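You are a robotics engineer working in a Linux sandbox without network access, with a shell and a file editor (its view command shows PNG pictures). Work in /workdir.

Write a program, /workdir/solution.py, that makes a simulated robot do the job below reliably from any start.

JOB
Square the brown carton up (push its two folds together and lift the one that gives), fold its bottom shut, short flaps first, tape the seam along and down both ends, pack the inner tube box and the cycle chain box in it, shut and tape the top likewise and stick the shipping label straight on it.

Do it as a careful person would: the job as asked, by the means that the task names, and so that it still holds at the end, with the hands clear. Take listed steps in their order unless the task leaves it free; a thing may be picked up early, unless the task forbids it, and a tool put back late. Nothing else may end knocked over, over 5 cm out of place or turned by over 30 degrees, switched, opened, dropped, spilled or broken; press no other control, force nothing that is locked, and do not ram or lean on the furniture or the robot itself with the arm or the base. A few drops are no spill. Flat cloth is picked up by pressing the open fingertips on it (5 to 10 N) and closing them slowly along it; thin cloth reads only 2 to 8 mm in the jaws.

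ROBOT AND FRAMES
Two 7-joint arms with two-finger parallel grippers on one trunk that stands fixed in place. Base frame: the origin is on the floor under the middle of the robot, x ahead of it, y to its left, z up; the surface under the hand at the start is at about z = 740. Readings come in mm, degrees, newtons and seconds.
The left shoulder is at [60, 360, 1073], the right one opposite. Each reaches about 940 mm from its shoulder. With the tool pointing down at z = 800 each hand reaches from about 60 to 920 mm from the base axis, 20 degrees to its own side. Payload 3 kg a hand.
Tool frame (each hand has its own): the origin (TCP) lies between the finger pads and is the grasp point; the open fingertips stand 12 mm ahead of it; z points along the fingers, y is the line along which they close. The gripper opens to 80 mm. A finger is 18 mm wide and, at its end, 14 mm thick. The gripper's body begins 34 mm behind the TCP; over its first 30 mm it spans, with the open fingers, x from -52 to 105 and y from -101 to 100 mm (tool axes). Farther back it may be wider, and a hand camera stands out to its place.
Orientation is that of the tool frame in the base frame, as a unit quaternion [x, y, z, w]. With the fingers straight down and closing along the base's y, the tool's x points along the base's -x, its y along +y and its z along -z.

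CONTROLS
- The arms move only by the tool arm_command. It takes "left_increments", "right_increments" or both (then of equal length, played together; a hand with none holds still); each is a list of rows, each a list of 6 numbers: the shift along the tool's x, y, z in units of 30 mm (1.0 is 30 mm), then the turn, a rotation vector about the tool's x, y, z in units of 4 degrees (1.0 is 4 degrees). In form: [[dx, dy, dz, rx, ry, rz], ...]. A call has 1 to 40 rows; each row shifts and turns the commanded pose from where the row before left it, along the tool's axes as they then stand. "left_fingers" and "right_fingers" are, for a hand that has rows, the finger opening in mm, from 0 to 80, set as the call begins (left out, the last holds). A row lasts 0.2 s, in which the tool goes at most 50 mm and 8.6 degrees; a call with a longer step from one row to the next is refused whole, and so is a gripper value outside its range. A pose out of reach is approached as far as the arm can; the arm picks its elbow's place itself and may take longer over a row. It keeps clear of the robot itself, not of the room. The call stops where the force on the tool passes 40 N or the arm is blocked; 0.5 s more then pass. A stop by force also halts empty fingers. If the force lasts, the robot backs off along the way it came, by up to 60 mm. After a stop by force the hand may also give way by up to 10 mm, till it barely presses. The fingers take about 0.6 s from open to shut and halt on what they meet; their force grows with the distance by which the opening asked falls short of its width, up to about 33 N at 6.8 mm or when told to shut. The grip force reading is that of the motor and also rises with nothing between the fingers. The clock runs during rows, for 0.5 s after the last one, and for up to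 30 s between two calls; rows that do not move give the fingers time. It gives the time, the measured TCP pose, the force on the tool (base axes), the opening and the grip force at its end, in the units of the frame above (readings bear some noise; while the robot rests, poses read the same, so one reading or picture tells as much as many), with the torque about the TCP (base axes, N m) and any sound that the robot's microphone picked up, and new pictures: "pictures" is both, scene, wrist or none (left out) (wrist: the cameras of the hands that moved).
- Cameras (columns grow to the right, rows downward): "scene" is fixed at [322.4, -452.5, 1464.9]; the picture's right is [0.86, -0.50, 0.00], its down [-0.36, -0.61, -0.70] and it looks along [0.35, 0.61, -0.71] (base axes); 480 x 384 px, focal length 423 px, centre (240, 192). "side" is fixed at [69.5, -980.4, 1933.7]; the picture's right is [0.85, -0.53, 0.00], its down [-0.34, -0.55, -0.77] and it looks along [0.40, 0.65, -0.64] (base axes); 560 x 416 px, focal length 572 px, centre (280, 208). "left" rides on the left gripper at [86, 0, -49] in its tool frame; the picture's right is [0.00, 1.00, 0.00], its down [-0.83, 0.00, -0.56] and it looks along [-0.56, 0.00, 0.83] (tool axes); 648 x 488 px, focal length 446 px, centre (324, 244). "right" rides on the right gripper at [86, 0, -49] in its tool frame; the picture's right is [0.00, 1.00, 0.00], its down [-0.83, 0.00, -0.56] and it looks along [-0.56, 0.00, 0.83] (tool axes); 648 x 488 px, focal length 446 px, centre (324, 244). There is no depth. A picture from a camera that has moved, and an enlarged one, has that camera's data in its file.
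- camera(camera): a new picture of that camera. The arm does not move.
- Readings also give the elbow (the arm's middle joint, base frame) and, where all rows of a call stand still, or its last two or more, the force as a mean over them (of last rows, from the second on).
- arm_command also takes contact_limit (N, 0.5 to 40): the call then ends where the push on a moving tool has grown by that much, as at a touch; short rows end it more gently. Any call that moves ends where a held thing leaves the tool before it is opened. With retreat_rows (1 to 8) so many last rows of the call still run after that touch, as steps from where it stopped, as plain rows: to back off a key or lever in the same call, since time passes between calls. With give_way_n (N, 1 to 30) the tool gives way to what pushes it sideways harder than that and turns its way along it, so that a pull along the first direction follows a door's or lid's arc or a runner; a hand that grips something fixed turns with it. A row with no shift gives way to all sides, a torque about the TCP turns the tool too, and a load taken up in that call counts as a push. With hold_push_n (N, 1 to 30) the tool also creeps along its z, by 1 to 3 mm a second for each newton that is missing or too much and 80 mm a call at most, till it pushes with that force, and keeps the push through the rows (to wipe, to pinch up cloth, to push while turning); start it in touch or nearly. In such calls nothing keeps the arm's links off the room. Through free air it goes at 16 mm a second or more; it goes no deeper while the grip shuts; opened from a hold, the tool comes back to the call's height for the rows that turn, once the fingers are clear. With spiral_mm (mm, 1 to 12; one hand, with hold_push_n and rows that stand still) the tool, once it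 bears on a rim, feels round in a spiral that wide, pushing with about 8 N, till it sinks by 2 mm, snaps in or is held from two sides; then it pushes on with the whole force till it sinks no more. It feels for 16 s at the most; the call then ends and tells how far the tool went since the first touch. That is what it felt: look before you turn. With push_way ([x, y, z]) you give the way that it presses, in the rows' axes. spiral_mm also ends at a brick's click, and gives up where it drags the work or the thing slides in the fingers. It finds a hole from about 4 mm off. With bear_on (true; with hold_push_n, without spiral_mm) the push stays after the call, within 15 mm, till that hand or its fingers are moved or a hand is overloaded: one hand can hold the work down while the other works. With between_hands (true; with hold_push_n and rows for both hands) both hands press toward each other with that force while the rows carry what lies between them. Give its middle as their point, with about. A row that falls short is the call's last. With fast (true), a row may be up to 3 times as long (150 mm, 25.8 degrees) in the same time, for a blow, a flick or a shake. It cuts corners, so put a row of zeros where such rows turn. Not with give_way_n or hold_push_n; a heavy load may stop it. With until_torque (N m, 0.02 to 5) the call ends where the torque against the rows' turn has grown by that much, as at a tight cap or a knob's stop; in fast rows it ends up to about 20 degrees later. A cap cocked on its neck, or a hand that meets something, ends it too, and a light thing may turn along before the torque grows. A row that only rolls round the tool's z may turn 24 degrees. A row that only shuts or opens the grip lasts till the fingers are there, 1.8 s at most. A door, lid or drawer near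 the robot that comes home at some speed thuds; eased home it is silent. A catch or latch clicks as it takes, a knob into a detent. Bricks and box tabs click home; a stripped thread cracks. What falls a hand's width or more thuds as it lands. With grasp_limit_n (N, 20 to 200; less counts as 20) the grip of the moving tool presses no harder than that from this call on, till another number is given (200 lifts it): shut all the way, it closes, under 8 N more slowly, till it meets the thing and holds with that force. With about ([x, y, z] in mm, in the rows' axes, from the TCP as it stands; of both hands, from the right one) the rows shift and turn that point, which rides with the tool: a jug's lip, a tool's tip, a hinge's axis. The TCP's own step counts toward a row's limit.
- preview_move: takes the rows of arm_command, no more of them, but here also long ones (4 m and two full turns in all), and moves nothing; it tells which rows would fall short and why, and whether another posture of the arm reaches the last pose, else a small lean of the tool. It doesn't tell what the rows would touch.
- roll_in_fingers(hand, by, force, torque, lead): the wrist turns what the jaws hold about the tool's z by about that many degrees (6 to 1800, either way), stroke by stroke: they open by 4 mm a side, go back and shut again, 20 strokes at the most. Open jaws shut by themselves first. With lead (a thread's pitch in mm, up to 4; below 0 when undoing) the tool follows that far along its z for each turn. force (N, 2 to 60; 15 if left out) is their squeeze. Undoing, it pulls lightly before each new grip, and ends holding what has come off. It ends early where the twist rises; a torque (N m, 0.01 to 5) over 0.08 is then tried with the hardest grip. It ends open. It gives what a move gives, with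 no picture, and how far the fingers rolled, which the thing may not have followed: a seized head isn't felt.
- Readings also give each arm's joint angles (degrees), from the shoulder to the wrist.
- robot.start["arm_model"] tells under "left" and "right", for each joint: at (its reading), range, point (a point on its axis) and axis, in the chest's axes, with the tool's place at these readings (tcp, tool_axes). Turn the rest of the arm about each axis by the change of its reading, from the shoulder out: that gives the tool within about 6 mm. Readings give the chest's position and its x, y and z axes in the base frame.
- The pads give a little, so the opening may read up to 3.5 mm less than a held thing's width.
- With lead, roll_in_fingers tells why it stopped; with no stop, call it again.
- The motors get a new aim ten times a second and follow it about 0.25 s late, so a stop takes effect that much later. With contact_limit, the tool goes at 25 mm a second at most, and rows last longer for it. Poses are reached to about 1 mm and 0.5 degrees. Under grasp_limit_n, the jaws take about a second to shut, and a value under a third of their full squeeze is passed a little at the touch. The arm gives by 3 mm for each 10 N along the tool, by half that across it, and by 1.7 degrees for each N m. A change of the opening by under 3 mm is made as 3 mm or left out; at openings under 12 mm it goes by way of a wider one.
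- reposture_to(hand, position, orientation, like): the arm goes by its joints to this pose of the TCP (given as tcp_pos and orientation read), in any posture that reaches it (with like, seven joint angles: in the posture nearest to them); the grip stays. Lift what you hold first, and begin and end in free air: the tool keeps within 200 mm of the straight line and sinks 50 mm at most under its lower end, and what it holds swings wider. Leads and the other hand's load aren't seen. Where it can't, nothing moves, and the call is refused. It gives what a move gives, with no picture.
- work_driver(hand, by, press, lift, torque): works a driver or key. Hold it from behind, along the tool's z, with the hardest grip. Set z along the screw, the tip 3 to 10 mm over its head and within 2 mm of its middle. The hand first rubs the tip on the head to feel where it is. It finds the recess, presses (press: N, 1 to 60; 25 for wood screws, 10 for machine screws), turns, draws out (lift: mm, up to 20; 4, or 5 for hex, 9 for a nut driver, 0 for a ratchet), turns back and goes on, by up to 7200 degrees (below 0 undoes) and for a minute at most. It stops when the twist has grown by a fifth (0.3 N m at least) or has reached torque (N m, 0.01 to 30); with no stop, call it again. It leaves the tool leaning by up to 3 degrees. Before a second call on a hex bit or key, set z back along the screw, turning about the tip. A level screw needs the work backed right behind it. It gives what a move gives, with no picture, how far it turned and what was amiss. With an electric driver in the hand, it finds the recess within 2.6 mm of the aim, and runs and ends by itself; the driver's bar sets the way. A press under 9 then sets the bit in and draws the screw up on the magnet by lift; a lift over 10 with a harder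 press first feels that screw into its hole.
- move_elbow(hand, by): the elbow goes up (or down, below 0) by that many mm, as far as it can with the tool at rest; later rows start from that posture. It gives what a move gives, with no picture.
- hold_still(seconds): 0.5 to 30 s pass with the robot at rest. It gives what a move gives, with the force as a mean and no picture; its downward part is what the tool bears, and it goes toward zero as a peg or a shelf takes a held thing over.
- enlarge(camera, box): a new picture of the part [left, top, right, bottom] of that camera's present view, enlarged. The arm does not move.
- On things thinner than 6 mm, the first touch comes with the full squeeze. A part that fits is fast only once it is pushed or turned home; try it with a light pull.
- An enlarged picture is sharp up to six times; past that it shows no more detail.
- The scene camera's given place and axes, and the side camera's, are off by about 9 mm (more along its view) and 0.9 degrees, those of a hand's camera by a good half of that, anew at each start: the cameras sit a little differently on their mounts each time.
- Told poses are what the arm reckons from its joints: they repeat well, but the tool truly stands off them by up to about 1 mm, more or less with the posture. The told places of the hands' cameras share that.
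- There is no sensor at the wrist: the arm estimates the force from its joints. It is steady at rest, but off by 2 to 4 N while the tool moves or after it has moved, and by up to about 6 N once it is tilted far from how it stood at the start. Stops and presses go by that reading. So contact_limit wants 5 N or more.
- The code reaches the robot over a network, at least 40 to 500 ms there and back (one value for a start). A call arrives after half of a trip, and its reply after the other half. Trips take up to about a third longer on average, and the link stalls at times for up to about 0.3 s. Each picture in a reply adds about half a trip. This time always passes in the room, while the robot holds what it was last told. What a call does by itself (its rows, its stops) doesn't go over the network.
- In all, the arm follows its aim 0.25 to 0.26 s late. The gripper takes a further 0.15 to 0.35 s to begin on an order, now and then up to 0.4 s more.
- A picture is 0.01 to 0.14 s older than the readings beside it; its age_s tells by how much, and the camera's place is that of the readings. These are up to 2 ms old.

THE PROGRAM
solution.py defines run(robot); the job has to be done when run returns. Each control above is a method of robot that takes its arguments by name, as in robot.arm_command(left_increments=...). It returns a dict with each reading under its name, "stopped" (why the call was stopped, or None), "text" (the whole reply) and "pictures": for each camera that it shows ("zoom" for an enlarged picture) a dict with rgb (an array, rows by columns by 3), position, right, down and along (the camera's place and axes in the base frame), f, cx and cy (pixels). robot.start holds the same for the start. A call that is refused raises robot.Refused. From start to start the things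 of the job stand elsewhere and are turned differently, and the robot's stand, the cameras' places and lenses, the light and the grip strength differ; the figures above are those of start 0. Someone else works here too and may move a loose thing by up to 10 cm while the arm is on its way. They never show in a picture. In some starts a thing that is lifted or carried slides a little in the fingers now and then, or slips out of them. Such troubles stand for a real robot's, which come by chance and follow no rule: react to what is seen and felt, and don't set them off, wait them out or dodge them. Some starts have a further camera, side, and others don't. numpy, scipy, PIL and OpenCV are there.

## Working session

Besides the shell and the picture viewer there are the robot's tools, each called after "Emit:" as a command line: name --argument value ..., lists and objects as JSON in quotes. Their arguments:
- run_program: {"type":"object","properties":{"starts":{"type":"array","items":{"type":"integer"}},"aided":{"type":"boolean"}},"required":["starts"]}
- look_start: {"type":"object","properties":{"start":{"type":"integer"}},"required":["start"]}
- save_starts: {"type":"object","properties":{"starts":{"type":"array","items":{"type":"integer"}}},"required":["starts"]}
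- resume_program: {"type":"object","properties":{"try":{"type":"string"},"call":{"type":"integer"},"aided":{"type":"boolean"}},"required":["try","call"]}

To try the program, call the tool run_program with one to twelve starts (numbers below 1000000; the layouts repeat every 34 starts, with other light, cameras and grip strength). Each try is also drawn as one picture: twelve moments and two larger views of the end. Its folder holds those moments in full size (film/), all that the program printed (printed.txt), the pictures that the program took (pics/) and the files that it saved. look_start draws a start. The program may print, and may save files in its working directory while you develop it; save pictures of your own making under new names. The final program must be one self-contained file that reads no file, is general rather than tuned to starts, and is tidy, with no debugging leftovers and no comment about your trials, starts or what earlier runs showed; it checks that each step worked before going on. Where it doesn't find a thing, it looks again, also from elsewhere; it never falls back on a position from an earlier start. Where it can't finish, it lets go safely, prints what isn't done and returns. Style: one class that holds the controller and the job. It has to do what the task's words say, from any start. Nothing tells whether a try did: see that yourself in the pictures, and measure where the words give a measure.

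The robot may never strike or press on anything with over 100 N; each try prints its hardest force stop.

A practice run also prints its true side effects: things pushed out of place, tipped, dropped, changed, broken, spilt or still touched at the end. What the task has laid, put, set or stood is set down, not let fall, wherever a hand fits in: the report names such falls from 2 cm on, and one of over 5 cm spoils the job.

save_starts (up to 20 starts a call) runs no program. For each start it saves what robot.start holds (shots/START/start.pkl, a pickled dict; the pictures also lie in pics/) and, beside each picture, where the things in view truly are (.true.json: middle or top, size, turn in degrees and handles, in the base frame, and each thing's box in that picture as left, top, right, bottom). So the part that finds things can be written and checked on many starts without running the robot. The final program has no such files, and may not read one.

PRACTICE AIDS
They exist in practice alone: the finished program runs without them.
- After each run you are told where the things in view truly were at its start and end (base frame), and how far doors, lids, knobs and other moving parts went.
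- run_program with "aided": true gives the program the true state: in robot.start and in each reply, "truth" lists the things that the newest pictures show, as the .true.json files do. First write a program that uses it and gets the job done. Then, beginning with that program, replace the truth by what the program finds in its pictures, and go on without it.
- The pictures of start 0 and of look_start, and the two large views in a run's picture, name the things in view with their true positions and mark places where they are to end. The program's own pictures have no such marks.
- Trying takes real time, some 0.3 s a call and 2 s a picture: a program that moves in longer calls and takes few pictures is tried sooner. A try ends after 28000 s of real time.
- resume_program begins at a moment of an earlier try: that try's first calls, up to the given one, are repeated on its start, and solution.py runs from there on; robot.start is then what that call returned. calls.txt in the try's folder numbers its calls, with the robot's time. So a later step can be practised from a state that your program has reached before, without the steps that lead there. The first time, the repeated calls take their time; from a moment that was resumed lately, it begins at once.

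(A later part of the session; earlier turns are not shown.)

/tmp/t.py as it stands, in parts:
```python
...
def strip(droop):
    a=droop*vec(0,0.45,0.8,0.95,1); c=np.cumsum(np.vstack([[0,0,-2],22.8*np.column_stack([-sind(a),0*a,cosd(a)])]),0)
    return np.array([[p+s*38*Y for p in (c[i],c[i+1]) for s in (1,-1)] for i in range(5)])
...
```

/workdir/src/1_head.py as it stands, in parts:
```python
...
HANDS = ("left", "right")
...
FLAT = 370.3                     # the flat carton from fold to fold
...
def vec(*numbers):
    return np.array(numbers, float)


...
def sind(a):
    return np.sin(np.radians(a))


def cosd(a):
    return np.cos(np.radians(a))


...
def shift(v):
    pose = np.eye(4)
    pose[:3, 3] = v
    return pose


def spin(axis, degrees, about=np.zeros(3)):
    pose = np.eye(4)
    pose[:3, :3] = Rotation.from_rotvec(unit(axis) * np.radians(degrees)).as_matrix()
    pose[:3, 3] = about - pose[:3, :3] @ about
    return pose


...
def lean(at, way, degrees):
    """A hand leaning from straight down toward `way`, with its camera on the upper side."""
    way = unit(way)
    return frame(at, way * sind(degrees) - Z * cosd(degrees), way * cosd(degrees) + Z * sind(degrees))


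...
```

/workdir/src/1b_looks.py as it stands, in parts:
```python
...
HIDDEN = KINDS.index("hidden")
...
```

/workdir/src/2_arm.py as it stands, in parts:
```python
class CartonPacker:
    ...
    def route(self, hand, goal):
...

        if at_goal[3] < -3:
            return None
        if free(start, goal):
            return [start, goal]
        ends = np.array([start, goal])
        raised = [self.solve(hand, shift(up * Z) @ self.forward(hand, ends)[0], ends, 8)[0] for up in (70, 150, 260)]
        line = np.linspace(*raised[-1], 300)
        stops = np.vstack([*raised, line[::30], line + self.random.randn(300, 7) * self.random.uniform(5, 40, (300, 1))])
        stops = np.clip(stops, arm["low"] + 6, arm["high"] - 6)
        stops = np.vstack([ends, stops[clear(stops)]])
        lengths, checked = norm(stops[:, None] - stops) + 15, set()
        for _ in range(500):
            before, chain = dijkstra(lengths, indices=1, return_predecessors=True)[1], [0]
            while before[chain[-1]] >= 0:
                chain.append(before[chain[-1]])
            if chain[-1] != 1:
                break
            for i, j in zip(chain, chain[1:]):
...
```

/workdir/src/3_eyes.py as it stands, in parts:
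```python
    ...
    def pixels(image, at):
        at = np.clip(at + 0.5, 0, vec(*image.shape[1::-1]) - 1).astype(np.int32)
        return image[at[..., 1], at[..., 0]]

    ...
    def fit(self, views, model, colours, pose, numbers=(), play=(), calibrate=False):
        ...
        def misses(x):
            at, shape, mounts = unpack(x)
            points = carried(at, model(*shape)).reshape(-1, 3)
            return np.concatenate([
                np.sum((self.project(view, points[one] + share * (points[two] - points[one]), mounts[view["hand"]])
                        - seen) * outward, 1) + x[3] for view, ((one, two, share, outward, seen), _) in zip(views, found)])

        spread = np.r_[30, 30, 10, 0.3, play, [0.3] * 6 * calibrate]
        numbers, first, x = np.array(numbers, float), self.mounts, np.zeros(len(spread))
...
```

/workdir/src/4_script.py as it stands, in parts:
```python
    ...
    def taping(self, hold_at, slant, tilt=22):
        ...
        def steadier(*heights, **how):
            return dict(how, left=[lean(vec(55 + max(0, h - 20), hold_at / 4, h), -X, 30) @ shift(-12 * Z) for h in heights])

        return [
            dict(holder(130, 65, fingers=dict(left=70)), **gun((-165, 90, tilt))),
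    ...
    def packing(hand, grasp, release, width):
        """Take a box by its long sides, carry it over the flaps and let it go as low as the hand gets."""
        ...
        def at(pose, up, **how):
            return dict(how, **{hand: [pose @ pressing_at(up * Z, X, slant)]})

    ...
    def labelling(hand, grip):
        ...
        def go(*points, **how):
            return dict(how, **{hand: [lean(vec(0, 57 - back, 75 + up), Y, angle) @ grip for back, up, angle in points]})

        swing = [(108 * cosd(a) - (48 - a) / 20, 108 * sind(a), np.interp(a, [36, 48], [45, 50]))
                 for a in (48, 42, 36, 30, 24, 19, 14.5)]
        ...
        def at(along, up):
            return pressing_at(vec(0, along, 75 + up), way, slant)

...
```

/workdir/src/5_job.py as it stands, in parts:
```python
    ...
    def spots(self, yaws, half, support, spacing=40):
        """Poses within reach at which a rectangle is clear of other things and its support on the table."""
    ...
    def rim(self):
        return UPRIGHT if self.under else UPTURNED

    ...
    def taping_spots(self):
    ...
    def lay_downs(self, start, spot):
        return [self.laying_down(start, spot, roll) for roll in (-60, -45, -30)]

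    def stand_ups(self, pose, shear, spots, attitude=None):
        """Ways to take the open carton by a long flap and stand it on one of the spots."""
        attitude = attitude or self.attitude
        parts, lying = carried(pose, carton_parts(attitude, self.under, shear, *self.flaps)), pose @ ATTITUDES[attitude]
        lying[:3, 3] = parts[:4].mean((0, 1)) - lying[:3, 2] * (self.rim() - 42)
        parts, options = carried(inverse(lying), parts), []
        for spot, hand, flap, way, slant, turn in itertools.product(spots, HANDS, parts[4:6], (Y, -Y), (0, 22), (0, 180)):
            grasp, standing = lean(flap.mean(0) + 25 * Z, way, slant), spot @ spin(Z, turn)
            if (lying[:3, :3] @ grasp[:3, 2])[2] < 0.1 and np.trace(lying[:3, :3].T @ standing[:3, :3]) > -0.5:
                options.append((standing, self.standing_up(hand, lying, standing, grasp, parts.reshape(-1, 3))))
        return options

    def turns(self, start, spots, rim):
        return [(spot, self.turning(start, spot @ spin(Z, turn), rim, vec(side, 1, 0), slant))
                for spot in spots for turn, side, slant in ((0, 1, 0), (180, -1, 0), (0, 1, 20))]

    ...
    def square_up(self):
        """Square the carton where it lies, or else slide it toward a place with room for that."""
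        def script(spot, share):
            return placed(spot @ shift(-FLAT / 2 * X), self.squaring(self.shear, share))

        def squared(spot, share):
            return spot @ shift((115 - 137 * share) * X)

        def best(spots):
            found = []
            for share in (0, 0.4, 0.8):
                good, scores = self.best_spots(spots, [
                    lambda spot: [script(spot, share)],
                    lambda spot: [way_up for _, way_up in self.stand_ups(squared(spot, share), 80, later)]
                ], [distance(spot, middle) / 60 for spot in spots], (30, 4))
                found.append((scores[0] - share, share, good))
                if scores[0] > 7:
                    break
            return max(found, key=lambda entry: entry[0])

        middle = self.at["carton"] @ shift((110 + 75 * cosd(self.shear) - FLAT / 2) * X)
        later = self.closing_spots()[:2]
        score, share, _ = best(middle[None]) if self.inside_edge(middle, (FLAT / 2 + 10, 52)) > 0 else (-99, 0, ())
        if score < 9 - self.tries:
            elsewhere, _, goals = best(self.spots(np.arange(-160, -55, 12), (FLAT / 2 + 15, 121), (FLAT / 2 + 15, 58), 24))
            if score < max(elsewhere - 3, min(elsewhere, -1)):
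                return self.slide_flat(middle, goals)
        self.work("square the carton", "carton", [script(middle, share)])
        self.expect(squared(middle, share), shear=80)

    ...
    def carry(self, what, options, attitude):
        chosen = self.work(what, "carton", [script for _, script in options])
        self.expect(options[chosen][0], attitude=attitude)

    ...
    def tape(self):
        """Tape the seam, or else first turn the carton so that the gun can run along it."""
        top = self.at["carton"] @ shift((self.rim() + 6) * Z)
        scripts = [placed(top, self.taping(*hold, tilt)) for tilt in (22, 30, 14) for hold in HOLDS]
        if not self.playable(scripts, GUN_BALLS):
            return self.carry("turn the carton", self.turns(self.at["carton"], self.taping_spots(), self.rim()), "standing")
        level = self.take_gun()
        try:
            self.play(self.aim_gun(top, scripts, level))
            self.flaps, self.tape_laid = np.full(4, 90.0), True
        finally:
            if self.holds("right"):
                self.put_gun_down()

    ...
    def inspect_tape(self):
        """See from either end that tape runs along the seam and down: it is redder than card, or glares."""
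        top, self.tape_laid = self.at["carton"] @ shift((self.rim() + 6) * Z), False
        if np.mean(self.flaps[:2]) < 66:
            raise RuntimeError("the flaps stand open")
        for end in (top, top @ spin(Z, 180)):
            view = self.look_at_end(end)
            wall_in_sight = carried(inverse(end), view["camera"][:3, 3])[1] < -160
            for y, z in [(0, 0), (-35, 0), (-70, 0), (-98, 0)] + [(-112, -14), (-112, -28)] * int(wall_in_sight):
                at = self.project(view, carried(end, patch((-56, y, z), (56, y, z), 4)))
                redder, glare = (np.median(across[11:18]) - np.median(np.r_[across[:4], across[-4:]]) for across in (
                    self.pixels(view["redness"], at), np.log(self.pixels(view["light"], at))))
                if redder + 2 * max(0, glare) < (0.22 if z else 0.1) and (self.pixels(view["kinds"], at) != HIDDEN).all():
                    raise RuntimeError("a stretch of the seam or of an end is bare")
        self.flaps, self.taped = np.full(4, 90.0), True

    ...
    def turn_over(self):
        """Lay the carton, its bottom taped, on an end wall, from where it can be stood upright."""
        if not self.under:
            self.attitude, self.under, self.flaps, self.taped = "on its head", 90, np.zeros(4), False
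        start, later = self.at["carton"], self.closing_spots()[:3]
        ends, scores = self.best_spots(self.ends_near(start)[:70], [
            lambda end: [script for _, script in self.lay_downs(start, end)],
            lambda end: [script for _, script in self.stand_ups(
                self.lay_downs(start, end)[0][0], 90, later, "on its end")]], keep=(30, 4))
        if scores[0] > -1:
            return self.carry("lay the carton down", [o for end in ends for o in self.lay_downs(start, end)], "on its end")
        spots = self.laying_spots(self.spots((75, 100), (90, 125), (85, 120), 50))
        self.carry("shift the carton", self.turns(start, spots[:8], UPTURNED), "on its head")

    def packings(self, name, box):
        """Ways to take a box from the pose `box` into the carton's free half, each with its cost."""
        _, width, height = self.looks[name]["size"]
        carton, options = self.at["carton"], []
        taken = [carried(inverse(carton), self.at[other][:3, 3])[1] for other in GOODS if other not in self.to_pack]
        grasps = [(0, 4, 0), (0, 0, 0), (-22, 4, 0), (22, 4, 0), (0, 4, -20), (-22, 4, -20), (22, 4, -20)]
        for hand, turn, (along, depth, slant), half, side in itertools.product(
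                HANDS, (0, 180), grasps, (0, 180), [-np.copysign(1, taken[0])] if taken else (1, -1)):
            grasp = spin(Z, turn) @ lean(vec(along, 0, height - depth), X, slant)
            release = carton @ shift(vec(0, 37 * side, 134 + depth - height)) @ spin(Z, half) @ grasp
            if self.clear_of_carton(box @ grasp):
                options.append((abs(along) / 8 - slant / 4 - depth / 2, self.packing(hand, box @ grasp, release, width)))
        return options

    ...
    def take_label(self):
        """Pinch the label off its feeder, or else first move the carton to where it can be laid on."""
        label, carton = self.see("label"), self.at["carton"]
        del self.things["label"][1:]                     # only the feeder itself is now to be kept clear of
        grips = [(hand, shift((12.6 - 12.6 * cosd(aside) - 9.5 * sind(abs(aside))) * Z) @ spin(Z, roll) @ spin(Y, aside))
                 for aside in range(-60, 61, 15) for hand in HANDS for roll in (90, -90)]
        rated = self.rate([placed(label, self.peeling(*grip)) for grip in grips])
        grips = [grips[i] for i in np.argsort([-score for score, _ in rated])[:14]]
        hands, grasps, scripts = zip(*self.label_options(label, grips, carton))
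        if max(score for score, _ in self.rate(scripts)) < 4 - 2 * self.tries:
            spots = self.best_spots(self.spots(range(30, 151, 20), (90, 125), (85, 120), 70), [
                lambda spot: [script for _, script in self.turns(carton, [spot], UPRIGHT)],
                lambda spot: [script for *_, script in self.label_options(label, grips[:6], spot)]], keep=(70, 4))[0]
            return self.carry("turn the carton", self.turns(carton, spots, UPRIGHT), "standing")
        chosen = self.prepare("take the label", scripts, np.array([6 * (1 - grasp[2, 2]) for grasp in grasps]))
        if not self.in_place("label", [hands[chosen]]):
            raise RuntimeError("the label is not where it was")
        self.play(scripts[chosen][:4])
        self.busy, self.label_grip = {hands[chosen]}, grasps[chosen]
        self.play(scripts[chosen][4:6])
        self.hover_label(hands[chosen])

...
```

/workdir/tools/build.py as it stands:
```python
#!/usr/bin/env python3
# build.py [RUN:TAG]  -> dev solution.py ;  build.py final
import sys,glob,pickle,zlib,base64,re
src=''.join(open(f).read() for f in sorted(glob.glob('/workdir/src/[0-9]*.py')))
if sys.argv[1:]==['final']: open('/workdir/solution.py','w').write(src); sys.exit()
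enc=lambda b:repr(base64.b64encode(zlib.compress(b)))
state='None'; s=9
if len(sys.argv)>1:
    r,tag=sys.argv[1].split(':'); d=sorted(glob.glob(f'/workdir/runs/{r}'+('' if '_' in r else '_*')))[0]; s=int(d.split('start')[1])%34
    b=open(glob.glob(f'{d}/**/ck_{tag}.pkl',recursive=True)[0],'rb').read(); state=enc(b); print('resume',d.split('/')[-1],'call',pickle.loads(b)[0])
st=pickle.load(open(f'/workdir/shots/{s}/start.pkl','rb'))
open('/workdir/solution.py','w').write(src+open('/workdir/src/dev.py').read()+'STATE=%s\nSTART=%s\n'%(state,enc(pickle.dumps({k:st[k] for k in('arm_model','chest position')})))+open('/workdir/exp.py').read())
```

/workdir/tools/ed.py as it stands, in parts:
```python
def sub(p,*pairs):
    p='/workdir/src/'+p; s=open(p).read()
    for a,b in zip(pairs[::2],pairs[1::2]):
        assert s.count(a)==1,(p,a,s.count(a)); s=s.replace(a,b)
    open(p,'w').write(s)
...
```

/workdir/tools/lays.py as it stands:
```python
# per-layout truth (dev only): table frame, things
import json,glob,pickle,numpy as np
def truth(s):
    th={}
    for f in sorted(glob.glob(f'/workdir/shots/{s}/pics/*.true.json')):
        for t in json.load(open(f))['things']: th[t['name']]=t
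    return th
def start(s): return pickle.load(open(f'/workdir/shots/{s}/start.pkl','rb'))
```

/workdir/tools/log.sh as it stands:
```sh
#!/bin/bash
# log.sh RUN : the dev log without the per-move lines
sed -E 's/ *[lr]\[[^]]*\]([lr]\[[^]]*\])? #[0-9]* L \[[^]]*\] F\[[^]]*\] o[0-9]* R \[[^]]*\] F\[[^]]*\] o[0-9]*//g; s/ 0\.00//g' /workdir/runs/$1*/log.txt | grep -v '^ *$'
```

```bash
cd /workdir && sleep 1 && python3 - <<'EOF'
import sys; sys.path.insert(0,'tools')
from ed import *
sub('2_arm.py',
'''        stops = np.vstack([*raised, line[::30], line + self.random.randn(300, 7) * self.random.uniform(5, 40, (300, 1))])
        stops = np.clip(stops, arm["low"] + 6, arm["high"] - 6)
''','''        strays = line + self.random.randn(300, 7) * self.random.uniform(5, 40, (300, 1))
        stops = np.clip(np.vstack([*raised, line[::30], strays]), arm["low"] + 6, arm["high"] - 6)
''')
sub('3_eyes.py',
'''                        - seen) * outward, 1) + x[3] for view, ((one, two, share, outward, seen), _) in zip(views, found)])
''','''                        - seen) * outward, 1) + x[3]
                for view, ((one, two, share, outward, seen), _) in zip(views, found)])
''')
sub('4_script.py',
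'''            return dict(how, left=[lean(vec(55 + max(0, h - 20), hold_at / 4, h), -X, 30) @ shift(-12 * Z) for h in heights])
''','''            return dict(how, left=[lean(vec(55 + max(0, h - 20), hold_at / 4, h), -X, 30) @ shift(-12 * Z)
                                   for h in heights])
''',
'''            return dict(how, **{hand: [lean(vec(0, 57 - back, 75 + up), Y, angle) @ grip for back, up, angle in points]})
''','''            return dict(how, **{hand: [lean(vec(0, 57 - back, 75 + up), Y, angle) @ grip
                                       for back, up, angle in points]})
''')
sub('5_job.py',
'''        for spot, hand, flap, way, slant, turn in itertools.product(spots, HANDS, parts[4:6], (Y, -Y), (0, 22), (0, 180)):
''','''        for spot, hand, flap, way, slant, turn in itertools.product(
                spots, HANDS, parts[4:6], (Y, -Y), (0, 22), (0, 180)):
''',
'''            elsewhere, _, goals = best(self.spots(np.arange(-160, -55, 12), (FLAT / 2 + 15, 121), (FLAT / 2 + 15, 58), 24))
''','''            spots = self.spots(np.arange(-160, -55, 12), (FLAT / 2 + 15, 121), (FLAT / 2 + 15, 58), 24)
            elsewhere, _, goals = best(spots)
''',
'''            return self.carry("turn the carton", self.turns(self.at["carton"], self.taping_spots(), self.rim()), "standing")
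''','''            turns = self.turns(self.at["carton"], self.taping_spots(), self.rim())
            return self.carry("turn the carton", turns, "standing")
''',
'''                if redder + 2 * max(0, glare) < (0.22 if z else 0.1) and (self.pixels(view["kinds"], at) != HIDDEN).all():
''','''                in_sight = (self.pixels(view["kinds"], at) != HIDDEN).all()
                if in_sight and redder + 2 * max(0, glare) < (0.22 if z else 0.1):
''',
'''            return self.carry("lay the carton down", [o for end in ends for o in self.lay_downs(start, end)], "on its end")
''','''            options = [option for end in ends for option in self.lay_downs(start, end)]
            return self.carry("lay the carton down", options, "on its end")
''',
'''                options.append((abs(along) / 8 - slant / 4 - depth / 2, self.packing(hand, box @ grasp, release, width)))
''','''                cost = abs(along) / 8 - slant / 4 - depth / 2
                options.append((cost, self.packing(hand, box @ grasp, release, width)))
''',
'''        grips = [(hand, shift((12.6 - 12.6 * cosd(aside) - 9.5 * sind(abs(aside))) * Z) @ spin(Z, roll) @ spin(Y, aside))
''','''        grips = [(hand, shift((12.6 * (1 - cosd(aside)) - 9.5 * sind(abs(aside))) * Z) @ spin(Z, roll) @ spin(Y, aside))
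''')
EOF
awk 'length>120 {print FILENAME":"FNR": "length}' src/[0-9]*.py; tail -c 120 src/1_head.py | cat -A | tail -4; head -3 src/1b_looks.py | cat -A; tail -2 src/1b_looks.py | cat -A;  head -2 src/2_arm.py | cat -A; tail -2 src/4_script.py | cat -A; head -2 src/5_job.py | cat -A; cat -A src/9_tail.py
```

```text
    keep[-1] = True$
    return dict(zip(now, np.swapaxes(way[keep], 0, 1)))$
$
$
$
# What things look like, each in its own frame on the table: the convex parts of its outline$
# (part, corner, 3), the colours inside it, points with the colour that they show (marks), and$
               (patch((-12, -200, 0), (-12, 200, 0), 20), ("table",))])}$
$
class CartonPacker:$
    """The controller of both arms and the job."""$
                       {hand: [at(along, 14)], "step": 10}]$
        return script + [{hand: [at(-46, 110)], "step": 20}]$
    # ------------------------------------------------------------------ choosing where to work$
$
$
def run(robot):$
    CartonPacker(robot).run()$
```

```bash
cd /workdir && python3 - <<'EOF'
import re
def fix(p,head,tail):
    s=open('src/'+p).read().strip('\n'); open('src/'+p,'w').write(head+s+'\n'+tail)
fix('1_head.py','','\n\n'); fix('1b_looks.py','','\n\n'); fix('2_arm.py','','\n'); fix('3_eyes.py','','\n'); fix('4_script.py','','\n'); fix('5_job.py','','\n\n'); fix('9_tail.py','','')
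EOF
python3 tools/build.py final; grep -n -B3 -A1 "^class \|^def run\|# ----\|^# What things" solution.py | cut -c1-80 | head -90; cat /tmp/fake_a.txt
```

```text
196-    return dict(zip(now, np.swapaxes(way[keep], 0, 1)))
197-
198-
199:# What things look like, each in its own frame on the table: the convex part
200-# (part, corner, 3), the colours inside it, points with the colour that they
--
299-               (patch((-12, -200, 0), (-12, 200, 0), 20), ("table",))])}
300-
301-
302:class CartonPacker:
303-    """The controller of both arms and the job."""
--
329-        self.proven = {}                                 # postures that ser
330-        self.random = np.random.RandomState(0)
331-
332:    # ------------------------------------------------------------------ rea
333-
--
449-    def wait(self, seconds):
450-        self.note(self.robot.hold_still(seconds=seconds))
451-
452:    # ------------------------------------------------------------------ the
453-
--
544-        return ([planes for name, planes in self.room.items() if name not in
545-                + [planes for name, solids in self.things.items() if name no
546-
547:    # ------------------------------------------------------------------ pla
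548-
--
761-                raise RuntimeError("a move through the air was stopped: " + 
762-        return True
763-
764:    # ------------------------------------------------------------------ pic
765-
--
926-        at, shape, self.mounts = unpack(x)
927-        return at, shape, np.sum(np.abs(misses(x)) < 2.5) / max(sum(count fo
928-
929:    # ------------------------------------------------------------------ fin
930-
--
1124-        self.doubted = pose
1125-        return False
1126-
1127:    # ------------------------------------------------------------------ sc
1128-    # The flat carton's frame lies on the table at the fold that stays down
--
1407-                       {hand: [at(along, 14)], "step": 10}]
1408-        return script + [{hand: [at(-46, 110)], "step": 20}]
1409-
1410:    # ------------------------------------------------------------------ ch
1411-
--
1504-        self.load["right"] = NO_BALLS
1505-        return max(score for score, _ in rated) > min(0, 3 - self.tries)
1506-
1507:    # ------------------------------------------------------------------ th
1508-
--
1910-            print("Not done: %s and what follows it (%s)." % (what, trouble
1911-
1912-
1913:def run(robot):
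1914-    CartonPacker(robot).run()
```

```bash
cd /workdir && for r in 101_start164 101_start166; do tools/log.sh $r | grep -A30 -m1 "== taking the label" | cut -c1-330; echo; done; cat /tmp/fake_a.txt
```

```text
== taking the label #566 t1092 cpu131
<label [-0.3 -1.5] 0.6>  turn the carton: 5/12 score 10 #575 {120/120}{125/125}   !stop #584 L [483 110 826] F[-1  2 -4] o36 R [678 -61 836] F[ 1  0 -1] o33
[] [ 22.9  17.6   8.4 138.  -51.4  27.5  25.1] [  26.4   40.9   -0.6   94.4    0.1   44.5 -100.9]
While taking the label, a move fell short: stopped in row 5 (left hand): the held thing left the tool; the commanded pose is now the measured one; looking again.
    C q0.87 standing (582,25|83.8) sh 88 [90 90 90 90]  err [-0.6 -0.1 -0.2] lw=92 rw=92 #597
== taking the label #597 t1163 cpu150
<label [ 0.3 -0.7] 0.8>  take the label: 15/56 score 0 #607 {63/64}  carry the label over: 2/4 score 5 #615 
    C q0.78 standing (582,24|83.9) sh 88 [90 90 90 90]  err [-0.7  0.4 -0.2] lw=92 rw=92 #625
== sticking the label on #625 t1214 cpu152
  carry the label over: 3/4 score 5 #625 
    TWIST -5.0 [-4.5 -1.   0.6] sag [8.1] share 0.79 #631
  carry the label over: 3/4 score 4 #631 {112/112}  hold the label down: 2/4 score 5 #637 [r 11.2>11.2 +0mm o-0.6]== pressing the label down #645 t1247 cpu152
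  press the label down: 4/8 score 20 #654 [r 4.3>9.9 +3mm o+0.2][r 12.1>12.1 +0mm o+0.4][r 11.5>11.5 +0mm o+0.5][r 10.1>10.1 +0mm o+0.3][r 8.9>8.9 +0mm o+0.0]LABEL 3.8 [-28.1  20.1  20. ] -93.0
The job is done.

== taking the label #925 t1849 cpu321
<label [ 0.3 -0.9] -0.3>  turn the carton: 4/12 score 6 #936 {108/108}{112/112}   !stop #945 L [295  81 834] F[-4 -1 -1] o36 R [557  53 836] F[ 1 -5  3] o36
[] [-32.4 -57.7  96.9 154.8  81.1  59.1   2. ] [ -13.4   62.5   64.6  100.5  -64.7   62.7 -110.1]
While taking the label, a move fell short: stopped in row 17 (left hand): the held thing left the tool; the commanded pose is now the measured one; looking again.
    C q0.91 standing (426,69|50.5) sh 87 [90 90 90 90]  err [ 0.4 -0.6 -0.2] lw=92 rw=92 #955
== taking the label #955 t1923 cpu341
<label [ 0.1 -1. ] -0.1>  take the label: 3/56 score 4 #964 {41/61}  carry the label over: 3/4 score 3 #973 
    C q0.89 standing (425,68|50.4) sh 88 [90 90 90 90]  err [ 1.5 -0.  -0.2] lw=92 rw=92 #982
== sticking the label on #982 t1973 cpu344
  carry the label over: 3/4 score 3 #983 
    TWIST 2.1 [ 1.5 -2.5  3.9] sag [21.3] share 0.35 #989
  carry the label over: 3/4 score 3 #990 {68/68}  hold the label down: 2/4 score 5 #996 [l 9.7>9.7 +0mm o+0.0]== pressing the label down #1004 t2009 cpu344
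  press the label down: 5/8 score 19 #1014 [r 4.7>12.6 +3mm o+0.6][r 9.3>9.3 +0mm o+0.6][r 12.1>12.1 +0mm o+0.6][r 10.6>10.6 +0mm o+0.6][r 10.7>10.7 +0mm o+0.6]LABEL 0.0 [-32.2  15.4  20. ] -130.0
The job is done.
```

```bash
cd /workdir && for i in $(seq 55); do if pgrep -f fake.py >/dev/null; then sleep 10; else break; fi; done; cat /tmp/fake_a.txt; python3 tools/build.py; cat exp.py
```

```text
30 #631 286s slid:6 (214,-521|-148) squa:5 (164,-553|-148) stan:5 (305,-505|0) fold:19 fold:17 turn:20 (223,-431|92) take:17 tape:9 put:17 lay:8 (258,-533|110) stan:19 (265,-465|-15) pack:1 pack:7 fold:16 fold:9 turn:19 (185,-425|100) take:17 tape:5 put:17 turn:3 (235,-395|30) turn:19 (305,-465|30) take:6 carr:7 carr:3 carr:3 hold:5 pres:20 OK
24 #610 154s slid:12 (109,-481|-124) squa:4 (110,-486|-124) stan:10 (169,-413|0) fold:20 fold:3 turn:16 (180,-410|85) take:15 tape:3 put:16 lay:11 (165,-454|70) stan:12 (169,-413|0) pack:7 drag:13 DRAG pack:10 fold:19 fold:7 turn:20 (161,-441|78) take:16 tape:2 put:16 take:10 carr:10 carr:11 carr:11 no-hold  pres:20 OK
def main(b):
    b.run()
```

Emit:
run_program --starts '[211,218,216,228,231,233,234,219,214,207]' --aided true

```text
start 211: the program ran to its end; ended at 1390 s after 628 calls; force stops 0; side effects: none; picture: runs/102_start211/film.png
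truly, at the start (base frame, mm): brown carton middle [628.0, 145.0, 742.0], turned -90.0 degrees; inner tube box middle [625.0, 371.0, 764.0], turned -66.0 degrees; brown carton inside top [588.0, 145.0, 818.0], turned -90.0 degrees; cycle chain box middle [488.0, 420.0, 756.0], turned -122.0 degrees; shipping label middle [733.0, 385.0, 815.0], turned -90.0 degrees; brown carton back bottom flap middle [544.0, -5.0, 751.0], turned to 0.0 degrees (shut 90.0, open 0.0); brown carton back wall middle [628.0, -5.0, 751.0], turned to 178.0 degrees (shut 90.0, open 0.0); brown carton right bottom flap middle [548.0, -40.0, 744.0], turned to -0.0 degrees (shut 90.0, open 0.0); brown carton right wall middle [628.0, -40.0, 744.0], turned to 2.0 degrees (shut 90.0, open 0.0); brown carton back top flap middle [712.0, -5.0, 751.0], turned to 0.0 degrees (shut 90.0, open 0.0); brown carton front bottom flap middle [544.0, 145.0, 742.0], turned to 0.0 degrees (shut 90.0, open 0.0); brown carton right top flap middle [708.0, -40.0, 744.0], turned to -0.0 degrees (shut 90.0, open 0.0); brown carton left bottom flap middle [548.0, 180.0, 748.0], turned to 0.0 degrees (shut 90.0, open 0.0); brown carton left wall middle [628.0, 180.0, 748.0], turned to 2.0 degrees (shut 90.0, open 0.0); brown carton front top flap middle [712.0, 145.0, 742.0], turned to 0.0 degrees (shut 90.0, open 0.0); brown carton left top flap middle [708.0, 180.0, 748.0], turned to 0.0 degrees (shut 90.0, open 0.0)
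truly, at the end (base frame, mm): brown carton middle [553.0, -53.0, 787.0], turned 174.0 degrees; inner tube box middle [533.0, 22.0, 771.0], turned -97.0 degrees; brown carton inside top [561.0, 23.0, 748.0], turned 174.0 degrees; cycle chain box middle [602.0, 15.0, 763.0], turned 84.0 degrees; shipping label middle [545.0, -6.0, 835.0], turned -98.0 degrees; brown carton right top flap middle [491.0, 29.0, 829.0], turned to 89.9 degrees (shut 90.0, open 0.0); brown carton front top flap middle [557.0, -15.0, 833.0], turned to 90.2 degrees (shut 90.0, open 0.0); brown carton back top flap middle [571.0, 61.0, 833.0], turned to 90.2 degrees (shut 90.0, open 0.0); brown carton right wall middle [453.0, 35.0, 787.0], turned to 92.2 degrees (shut 90.0, open 0.0); brown carton left top flap middle [638.0, 17.0, 829.0], turned to 89.9 degrees (shut 90.0, open 0.0); brown carton back wall middle [575.0, 99.0, 787.0], turned to 87.8 degrees (shut 90.0, open 0.0); brown carton right bottom flap middle [491.0, 29.0, 745.0], turned to 89.7 degrees (shut 90.0, open 0.0); brown carton left wall middle [676.0, 11.0, 787.0], turned to 92.2 degrees (shut 90.0, open 0.0); red tape gun middle [654.0, -233.0, 769.0], turned 5.0 degrees; brown carton front bottom flap middle [557.0, -15.0, 742.0], turned to 90.0 degrees (shut 90.0, open 0.0); brown carton back bottom flap middle [571.0, 61.0, 742.0], turned to 90.0 degrees (shut 90.0, open 0.0)
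truly, parts that move: brown carton back bottom flap turns from 90 (shut) to 0 (open) degrees: 0 at the start, -1.9 to 90.3 on the way, 90 at the end; brown carton back wall turns from 90 (shut) to 0 (open) degrees: 178 at the start, 45 to 178 on the way, 87.8 at the end; brown carton right bottom flap turns from 90 (shut) to 0 (open) degrees: -0 at the start, -0 to 115.9 on the way, 89.7 at the end; brown carton right wall turns from 90 (shut) to 0 (open) degrees: 2 at the start, 2 to 135 on the way, 92.2 at the end; brown carton back top flap turns from 90 (shut) to 0 (open) degrees: 0 at the start, -0.6 to 90.3 on the way, 90.2 at the end; brown carton front bottom flap turns from 90 (shut) to 0 (open) degrees: 0 at the start, -1.5 to 90.3 on the way, 90 at the end; brown carton right top flap turns from 90 (shut) to 0 (open) degrees: -0 at the start, -0 to 114.6 on the way, 89.9 at the end; brown carton left bottom flap turns from 90 (shut) to 0 (open) degrees: 0 at the start, 0 to 115.5 on the way, 89.7 at the end
The job is done.

start 218: the program ran to its end; ended at 1550 s after 733 calls; force stops 0; side effects: none; picture: runs/102_start218/film.png
truly, at the start (base frame, mm): inner tube box middle [840.0, -83.0, 764.0], turned -131.0 degrees; brown carton inside top [708.0, -246.0, 818.0], turned -125.0 degrees; cycle chain box middle [769.0, -27.0, 756.0], turned -140.0 degrees; shipping label middle [932.0, -175.0, 815.0], turned -135.0 degrees; brown carton back bottom flap middle [586.0, -344.0, 751.0], turned to 0.0 degrees (shut 90.0, open 0.0); brown carton right bottom flap middle [570.0, -375.0, 744.0], turned to -0.0 degrees (shut 90.0, open 0.0); brown carton back wall middle [655.0, -392.0, 751.0], turned to 178.0 degrees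 (shut 90.0, open 0.0); brown carton right wall middle [635.0, -421.0, 744.0], turned to 2.0 degrees (shut 90.0, open 0.0); red tape gun middle [438.0, -555.0, 769.0], turned -40.0 degrees; brown carton front bottom flap middle [672.0, -221.0, 742.0], turned to 0.0 degrees (shut 90.0, open 0.0); brown carton back top flap middle [724.0, -440.0, 751.0], turned to 0.0 degrees (shut 90.0, open 0.0); brown carton right top flap middle [701.0, -466.0, 744.0], turned to -0.0 degrees (shut 90.0, open 0.0); brown carton left bottom flap middle [695.0, -194.0, 748.0], turned to 0.0 degrees (shut 90.0, open 0.0); brown carton left wall middle [761.0, -240.0, 748.0], turned to 2.0 degrees (shut 90.0, open 0.0); brown carton front top flap middle [810.0, -317.0, 742.0], turned to 0.0 degrees (shut 90.0, open 0.0)
truly, at the end (base frame, mm): brown carton middle [590.0, -237.0, 787.0], turned -7.0 degrees; inner tube box middle [545.0, -306.0, 773.0], turned 83.0 degrees; brown carton inside top [581.0, -313.0, 748.0], turned -7.0 degrees; cycle chain box middle [611.0, -312.0, 762.0], turned 84.0 degrees; shipping label middle [571.0, -276.0, 835.0], turned -97.0 degrees; brown carton left top flap middle [511.0, -304.0, 829.0], turned to 89.9 degrees (shut 90.0, open 0.0); brown carton back top flap middle [583.0, -352.0, 833.0], turned to 90.2 degrees (shut 90.0, open 0.0); brown carton front top flap middle [586.0, -275.0, 833.0], turned to 90.3 degrees (shut 90.0, open 0.0); brown carton left wall middle [473.0, -301.0, 787.0], turned to 87.7 degrees (shut 90.0, open 0.0); brown carton right top flap middle [657.0, -323.0, 829.0], turned to 90.0 degrees (shut 90.0, open 0.0); brown carton back wall middle [578.0, -390.0, 787.0], turned to 92.3 degrees (shut 90.0, open 0.0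); brown carton left bottom flap middle [511.0, -304.0, 745.0], turned to 89.7 degrees (shut 90.0, open 0.0); brown carton right wall middle [695.0, -326.0, 787.0], turned to 87.7 degrees (shut 90.0, open 0.0); brown carton back bottom flap middle [583.0, -352.0, 742.0], turned to 90.0 degrees (shut 90.0, open 0.0); brown carton front bottom flap middle [586.0, -275.0, 742.0], turned to 90.0 degrees (shut 90.0, open 0.0); brown carton right bottom flap middle [657.0, -323.0, 745.0], turned to 89.7 degrees (shut 90.0, open 0.0)
truly, parts that move: brown carton back bottom flap turns from 90 (shut) to 0 (open) degrees: 0 at the start, -2.1 to 90.3 on the way, 90 at the end; brown carton right bottom flap turns from 90 (shut) to 0 (open) degrees: -0 at the start, -0 to 116.1 on the way, 89.7 at the end; brown carton back wall turns from 90 (shut) to 0 (open) degrees: 178 at the start, 45 to 178 on the way, 92.3 at the end; brown carton right wall turns from 90 (shut) to 0 (open) degrees: 2 at the start, 2 to 135 on the way, 87.7 at the end; brown carton front bottom flap turns from 90 (shut) to 0 (open) degrees: 0 at the start, 0 to 90.3 on the way, 90 at the end; brown carton back top flap turns from 90 (shut) to 0 (open) degrees: 0 at the start, -0.7 to 90.3 on the way, 90.2 at the end; brown carton right top flap turns from 90 (shut) to 0 (open) degrees: -0 at the start, -0 to 116.3 on the way, 90 at the end; brown carton left bottom flap turns from 90 (shut) to 0 (open) degrees: 0 at the start, 0 to 115.7 on the way, 89.7 at the end
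The job is done.

start 216: the program ran to its end; ended at 1707 s after 730 calls; force stops 0; side effects: none; picture: runs/102_start216/film.png
truly, at the start (base frame, mm): inner tube box middle [813.0, -99.0, 764.0], turned -138.0 degrees; brown carton inside top [653.0, -232.0, 818.0], turned -147.0 degrees; cycle chain box middle [762.0, -1.0, 756.0], turned 73.0 degrees; shipping label middle [926.0, -204.0, 815.0], turned -116.0 degrees; brown carton right wall middle [520.0, -366.0, 744.0], turned to 2.0 degrees (shut 90.0, open 0.0); brown carton back wall middle [549.0, -347.0, 751.0], turned to 178.0 degrees (shut 90.0, open 0.0); brown carton right top flap middle [564.0, -433.0, 744.0], turned to -0.0 degrees (shut 90.0, open 0.0); red tape gun middle [438.0, -555.0, 769.0], turned -40.0 degrees; brown carton back top flap middle [595.0, -417.0, 751.0], turned to 0.0 degrees (shut 90.0, open 0.0); brown carton right bottom flap middle [476.0, -299.0, 744.0], turned to -0.0 degrees (shut 90.0, open 0.0); brown carton back bottom flap middle [504.0, -277.0, 751.0], turned to 0.0 degrees (shut 90.0, open 0.0); brown carton front top flap middle [721.0, -335.0, 742.0], turned to 0.0 degrees (shut 90.0, open 0.0); brown carton front bottom flap middle [629.0, -195.0, 742.0], turned to 0.0 degrees (shut 90.0, open 0.0); brown carton left wall middle [704.0, -246.0, 748.0], turned to 2.0 degrees (shut 90.0, open 0.0); brown carton left top flap middle [748.0, -313.0, 748.0], turned to 0.0 degrees (shut 90.0, open 0.0); brown carton left bottom flap middle [661.0, -179.0, 748.0], turned to 0.0 degrees (shut 90.0, open 0.0)
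truly, at the end (base frame, mm): brown carton middle [596.0, -233.0, 787.0], turned -7.0 degrees; inner tube box middle [559.0, -306.0, 770.0], turned 84.0 degrees; brown carton inside top [586.0, -309.0, 748.0], turned -7.0 degrees; cycle chain box middle [619.0, -312.0, 762.0], turned -97.0 degrees; shipping label middle [575.0, -272.0, 835.0], turned -97.0 degrees; brown carton left top flap middle [516.0, -299.0, 829.0], turned to 90.0 degrees (shut 90.0, open 0.0); brown carton back top flap middle [586.0, -348.0, 833.0], turned to 90.2 degrees (shut 90.0, open 0.0); brown carton front top flap middle [591.0, -271.0, 833.0], turned to 90.3 degrees (shut 90.0, open 0.0); brown carton left wall middle [478.0, -295.0, 787.0], turned to 87.8 degrees (shut 90.0, open 0.0); brown carton right top flap middle [661.0, -320.0, 829.0], turned to 90.0 degrees (shut 90.0, open 0.0); brown carton back wall middle [581.0, -386.0, 787.0], turned to 92.2 degrees (shut 90.0, open 0.0); brown carton left bottom flap middle [516.0, -299.0, 745.0], turned to 89.7 degrees (shut 90.0, open 0.0); brown carton front bottom flap middle [591.0, -271.0, 742.0], turned to 90.0 degrees (shut 90.0, open 0.0); brown carton back bottom flap middle [586.0, -348.0, 742.0], turned to 90.0 degrees (shut 90.0, open 0.0); brown carton right wall middle [699.0, -324.0, 787.0], turned to 87.8 degrees (shut 90.0, open 0.0); brown carton right bottom flap middle [661.0, -320.0, 745.0], turned to 89.7 degrees (shut 90.0, open 0.0)
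truly, parts that move: brown carton right wall turns from 90 (shut) to 0 (open) degrees: 2 at the start, 2 to 135 on the way, 87.8 at the end; brown carton back wall turns from 90 (shut) to 0 (open) degrees: 178 at the start, 45 to 178 on the way, 92.2 at the end; brown carton right top flap turns from 90 (shut) to 0 (open) degrees: -0 at the start, -0 to 115.8 on the way, 90 at the end; brown carton back top flap turns from 90 (shut) to 0 (open) degrees: 0 at the start, -0.4 to 90.3 on the way, 90.2 at the end; brown carton right bottom flap turns from 90 (shut) to 0 (open) degrees: -0 at the start, -0 to 115.9 on the way, 89.7 at the end; brown carton back bottom flap turns from 90 (shut) to 0 (open) degrees: 0 at the start, -1.9 to 90.3 on the way, 90 at the end; brown carton front top flap turns from 90 (shut) to 0 (open) degrees: 0 at the start, -1.8 to 90.3 on the way, 90.3 at the end; brown carton front bottom flap turns from 90 (shut) to 0 (open) degrees: 0 at the start, 0 to 90.3 on the way, 90 at the end
While packing the cycle chain box, a move fell short: stopped in row 22 (right hand): the force on the tool changed by as much as was asked; the commanded pose now lies o
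The job is done.

start 228: the program ran to its end; ended at 1344 s after 653 calls; force stops 0; side effects: none; picture: runs/102_start228/film.png
truly, at the start (base frame, mm): brown carton middle [588.0, -319.0, 742.0], turned -58.0 degrees; inner tube box middle [739.0, -170.0, 764.0], turned -140.0 degrees; brown carton inside top [554.0, -340.0, 818.0], turned -58.0 degrees; cycle chain box middle [738.0, -43.0, 756.0], turned 21.0 degrees; shipping label middle [821.0, -228.0, 815.0], turned -141.0 degrees; brown carton back bottom flap middle [596.0, -490.0, 751.0], turned to 0.0 degrees (shut 90.0, open 0.0); brown carton front bottom flap middle [516.0, -363.0, 742.0], turned to 0.0 degrees (shut 90.0, open 0.0); brown carton left bottom flap middle [501.0, -331.0, 748.0], turned to 0.0 degrees (shut 90.0, open 0.0); red tape gun middle [367.0, -625.0, 769.0], turned -40.0 degrees; brown carton right bottom flap middle [618.0, -518.0, 744.0], turned to -0.0 degrees (shut 90.0, open 0.0); brown carton back wall middle [667.0, -446.0, 751.0], turned to 178.0 degrees (shut 90.0, open 0.0); brown carton left wall middle [569.0, -289.0, 748.0], turned to 2.0 degrees (shut 90.0, open 0.0); brown carton back top flap middle [738.0, -402.0, 751.0], turned to 0.0 degrees (shut 90.0, open 0.0); brown carton front top flap middle [659.0, -275.0, 742.0], turned to 0.0 degrees (shut 90.0, open 0.0); brown carton left top flap middle [637.0, -247.0, 748.0], turned to 0.0 degrees (shut 90.0, open 0.0); label feeder middle [838.0, -248.0, 777.0], turned -141.0 degrees
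truly, at the end (base frame, mm): brown carton middle [580.0, -274.0, 787.0], turned -14.0 degrees; inner tube box middle [597.0, -356.0, 771.0], turned -104.0 degrees; brown carton inside top [561.0, -348.0, 748.0], turned -14.0 degrees; cycle chain box middle [527.0, -337.0, 763.0], turned 75.0 degrees; shipping label middle [575.0, -387.0, 835.0], turned 75.0 degrees; brown carton left top flap middle [493.0, -329.0, 829.0], turned to 89.9 degrees (shut 90.0, open 0.0); brown carton front top flap middle [570.0, -311.0, 833.0], turned to 90.3 degrees (shut 90.0, open 0.0); brown carton back top flap middle [557.0, -387.0, 833.0], turned to 90.3 degrees (shut 90.0, open 0.0); brown carton left wall middle [455.0, -322.0, 787.0], turned to 87.6 degrees (shut 90.0, open 0.0); brown carton right top flap middle [635.0, -368.0, 829.0], turned to 89.9 degrees (shut 90.0, open 0.0); brown carton back wall middle [548.0, -424.0, 787.0], turned to 92.4 degrees (shut 90.0, open 0.0); red tape gun middle [371.0, -626.0, 769.0], turned -41.0 degrees; brown carton left bottom flap middle [493.0, -329.0, 745.0], turned to 89.7 degrees (shut 90.0, open 0.0); brown carton front bottom flap middle [570.0, -311.0, 742.0], turned to 90.0 degrees (shut 90.0, open 0.0); brown carton back bottom flap middle [557.0, -387.0, 742.0], turned to 90.0 degrees (shut 90.0, open 0.0); brown carton right wall middle [672.0, -376.0, 787.0], turned to 87.6 degrees (shut 90.0, open 0.0)
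truly, parts that move: brown carton back bottom flap turns from 90 (shut) to 0 (open) degrees: 0 at the start, -1.8 to 90.3 on the way, 90 at the end; brown carton front bottom flap turns from 90 (shut) to 0 (open) degrees: 0 at the start, -0.4 to 90.3 on the way, 90 at the end; brown carton left bottom flap turns from 90 (shut) to 0 (open) degrees: 0 at the start, 0 to 115.9 on the way, 89.7 at the end; brown carton right bottom flap turns from 90 (shut) to 0 (open) degrees: -0 at the start, -0 to 115.8 on the way, 89.7 at the end; brown carton back wall turns from 90 (shut) to 0 (open) degrees: 178 at the start, 45 to 178 on the way, 92.4 at the end; brown carton left wall turns from 90 (shut) to 0 (open) degrees: 2 at the start, 2 to 135 on the way, 87.6 at the end; brown carton back top flap turns from 90 (shut) to 0 (open) degrees: 0 at the start, -0.1 to 90.3 on the way, 90.3 at the end; brown carton front top flap turns from 90 (shut) to 0 (open) degrees: 0 at the start, -1.8 to 90.3 on the way, 90.3 at the end
The job is done.

start 231: the program ran to its end; ended at 1341 s after 588 calls; force stops 0; side effects: none; picture: runs/102_start231/film.png
truly, at the start (base frame, mm): brown carton middle [671.0, -368.0, 742.0], turned -127.0 degrees; inner tube box middle [775.0, -56.0, 764.0], turned -166.0 degrees; brown carton inside top [640.0, -344.0, 818.0], turned -127.0 degrees; cycle chain box middle [641.0, -112.0, 756.0], turned 58.0 degrees; shipping label middle [841.0, -168.0, 815.0], turned -136.0 degrees; brown carton back bottom flap middle [514.0, -437.0, 751.0], turned to 0.0 degrees (shut 90.0, open 0.0); brown carton right bottom flap middle [496.0, -467.0, 744.0], turned to -0.0 degrees (shut 90.0, open 0.0); brown carton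 back wall middle [581.0, -488.0, 751.0], turned to 178.0 degrees (shut 90.0, open 0.0); brown carton right wall middle [559.0, -516.0, 744.0], turned to 2.0 degrees (shut 90.0, open 0.0); brown carton front bottom flap middle [604.0, -318.0, 742.0], turned to 0.0 degrees (shut 90.0, open 0.0); red tape gun middle [367.0, -625.0, 769.0], turned -40.0 degrees; brown carton left bottom flap middle [629.0, -292.0, 748.0], turned to 0.0 degrees (shut 90.0, open 0.0); brown carton back top flap middle [647.0, -538.0, 751.0], turned to 0.0 degrees (shut 90.0, open 0.0); brown carton right top flap middle [623.0, -564.0, 744.0], turned to -0.0 degrees (shut 90.0, open 0.0); brown carton left wall middle [692.0, -340.0, 748.0], turned to 2.0 degrees (shut 90.0, open 0.0); brown carton front top flap middle [738.0, -419.0, 742.0], turned to 0.0 degrees (shut 90.0, open 0.0)
truly, at the end (base frame, mm): brown carton middle [562.0, -410.0, 787.0], turned 173.0 degrees; inner tube box middle [531.0, -327.0, 771.0], turned -98.0 degrees; brown carton inside top [571.0, -334.0, 748.0], turned 173.0 degrees; cycle chain box middle [606.0, -337.0, 763.0], turned -97.0 degrees; shipping label middle [550.0, -303.0, 835.0], turned -102.0 degrees; brown carton front top flap middle [566.0, -372.0, 833.0], turned to 90.2 degrees (shut 90.0, open 0.0); brown carton right top flap middle [495.0, -323.0, 829.0], turned to 90.0 degrees (shut 90.0, open 0.0); brown carton back top flap middle [570.0, -295.0, 833.0], turned to 90.3 degrees (shut 90.0, open 0.0); brown carton right wall middle [457.0, -319.0, 787.0], turned to 87.7 degrees (shut 90.0, open 0.0); brown carton left top flap middle [641.0, -344.0, 829.0], turned to 90.0 degrees (shut 90.0, open 0.0); brown carton back wall middle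 [575.0, -257.0, 787.0], turned to 92.3 degrees (shut 90.0, open 0.0); red tape gun middle [371.0, -624.0, 769.0], turned -40.0 degrees; brown carton right bottom flap middle [495.0, -323.0, 745.0], turned to 89.7 degrees (shut 90.0, open 0.0); brown carton front bottom flap middle [566.0, -372.0, 742.0], turned to 90.0 degrees (shut 90.0, open 0.0); brown carton left wall middle [679.0, -347.0, 787.0], turned to 87.7 degrees (shut 90.0, open 0.0); brown carton back bottom flap middle [570.0, -295.0, 742.0], turned to 90.0 degrees (shut 90.0, open 0.0)
truly, parts that move: brown carton back bottom flap turns from 90 (shut) to 0 (open) degrees: 0 at the start, -2 to 90.3 on the way, 90 at the end; brown carton right bottom flap turns from 90 (shut) to 0 (open) degrees: -0 at the start, -0 to 115.7 on the way, 89.7 at the end; brown carton back wall turns from 90 (shut) to 0 (open) degrees: 178 at the start, 45 to 178 on the way, 92.3 at the end; brown carton right wall turns from 90 (shut) to 0 (open) degrees: 2 at the start, 2 to 135 on the way, 87.7 at the end; brown carton front bottom flap turns from 90 (shut) to 0 (open) degrees: 0 at the start, -0.2 to 90.3 on the way, 90 at the end; brown carton left bottom flap turns from 90 (shut) to 0 (open) degrees: 0 at the start, 0 to 116.1 on the way, 89.7 at the end; brown carton back top flap turns from 90 (shut) to 0 (open) degrees: 0 at the start, -1.8 to 90.3 on the way, 90.3 at the end; brown carton right top flap turns from 90 (shut) to 0 (open) degrees: -0 at the start, -0 to 115 on the way, 90 at the end
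The job is done.

start 233: the program ran to its end; ended at 1472 s after 677 calls; force stops 0; side effects: none; picture: runs/102_start233/film.png
truly, at the start (base frame, mm): inner tube box middle [734.0, -48.0, 764.0], turned 123.0 degrees; brown carton inside top [597.0, -268.0, 818.0], turned -105.0 degrees; cycle chain box middle [819.0, 34.0, 756.0], turned -7.0 degrees; shipping label middle [826.0, -128.0, 815.0], turned -130.0 degrees; brown carton back bottom flap middle [515.0, -401.0, 751.0], turned to 0.0 degrees (shut 90.0, open 0.0); brown carton back wall middle [596.0, -423.0, 751.0], turned to 178.0 degrees (shut 90.0, open 0.0); brown carton front bottom flap middle [554.0, -256.0, 742.0], turned to 0.0 degrees (shut 90.0, open 0.0); red tape gun middle [438.0, -555.0, 769.0], turned -40.0 degrees; brown carton left bottom flap middle [567.0, -223.0, 748.0], turned to 0.0 degrees (shut 90.0, open 0.0); brown carton left wall middle [644.0, -244.0, 748.0], turned to 2.0 degrees (shut 90.0, open 0.0); brown carton back top flap middle [677.0, -445.0, 751.0], turned to 0.0 degrees (shut 90.0, open 0.0); label feeder middle [846.0, -145.0, 777.0], turned -130.0 degrees; brown carton front top flap middle [716.0, -300.0, 742.0], turned to 0.0 degrees (shut 90.0, open 0.0); brown carton left top flap middle [721.0, -265.0, 748.0], turned to 0.0 degrees (shut 90.0, open 0.0)
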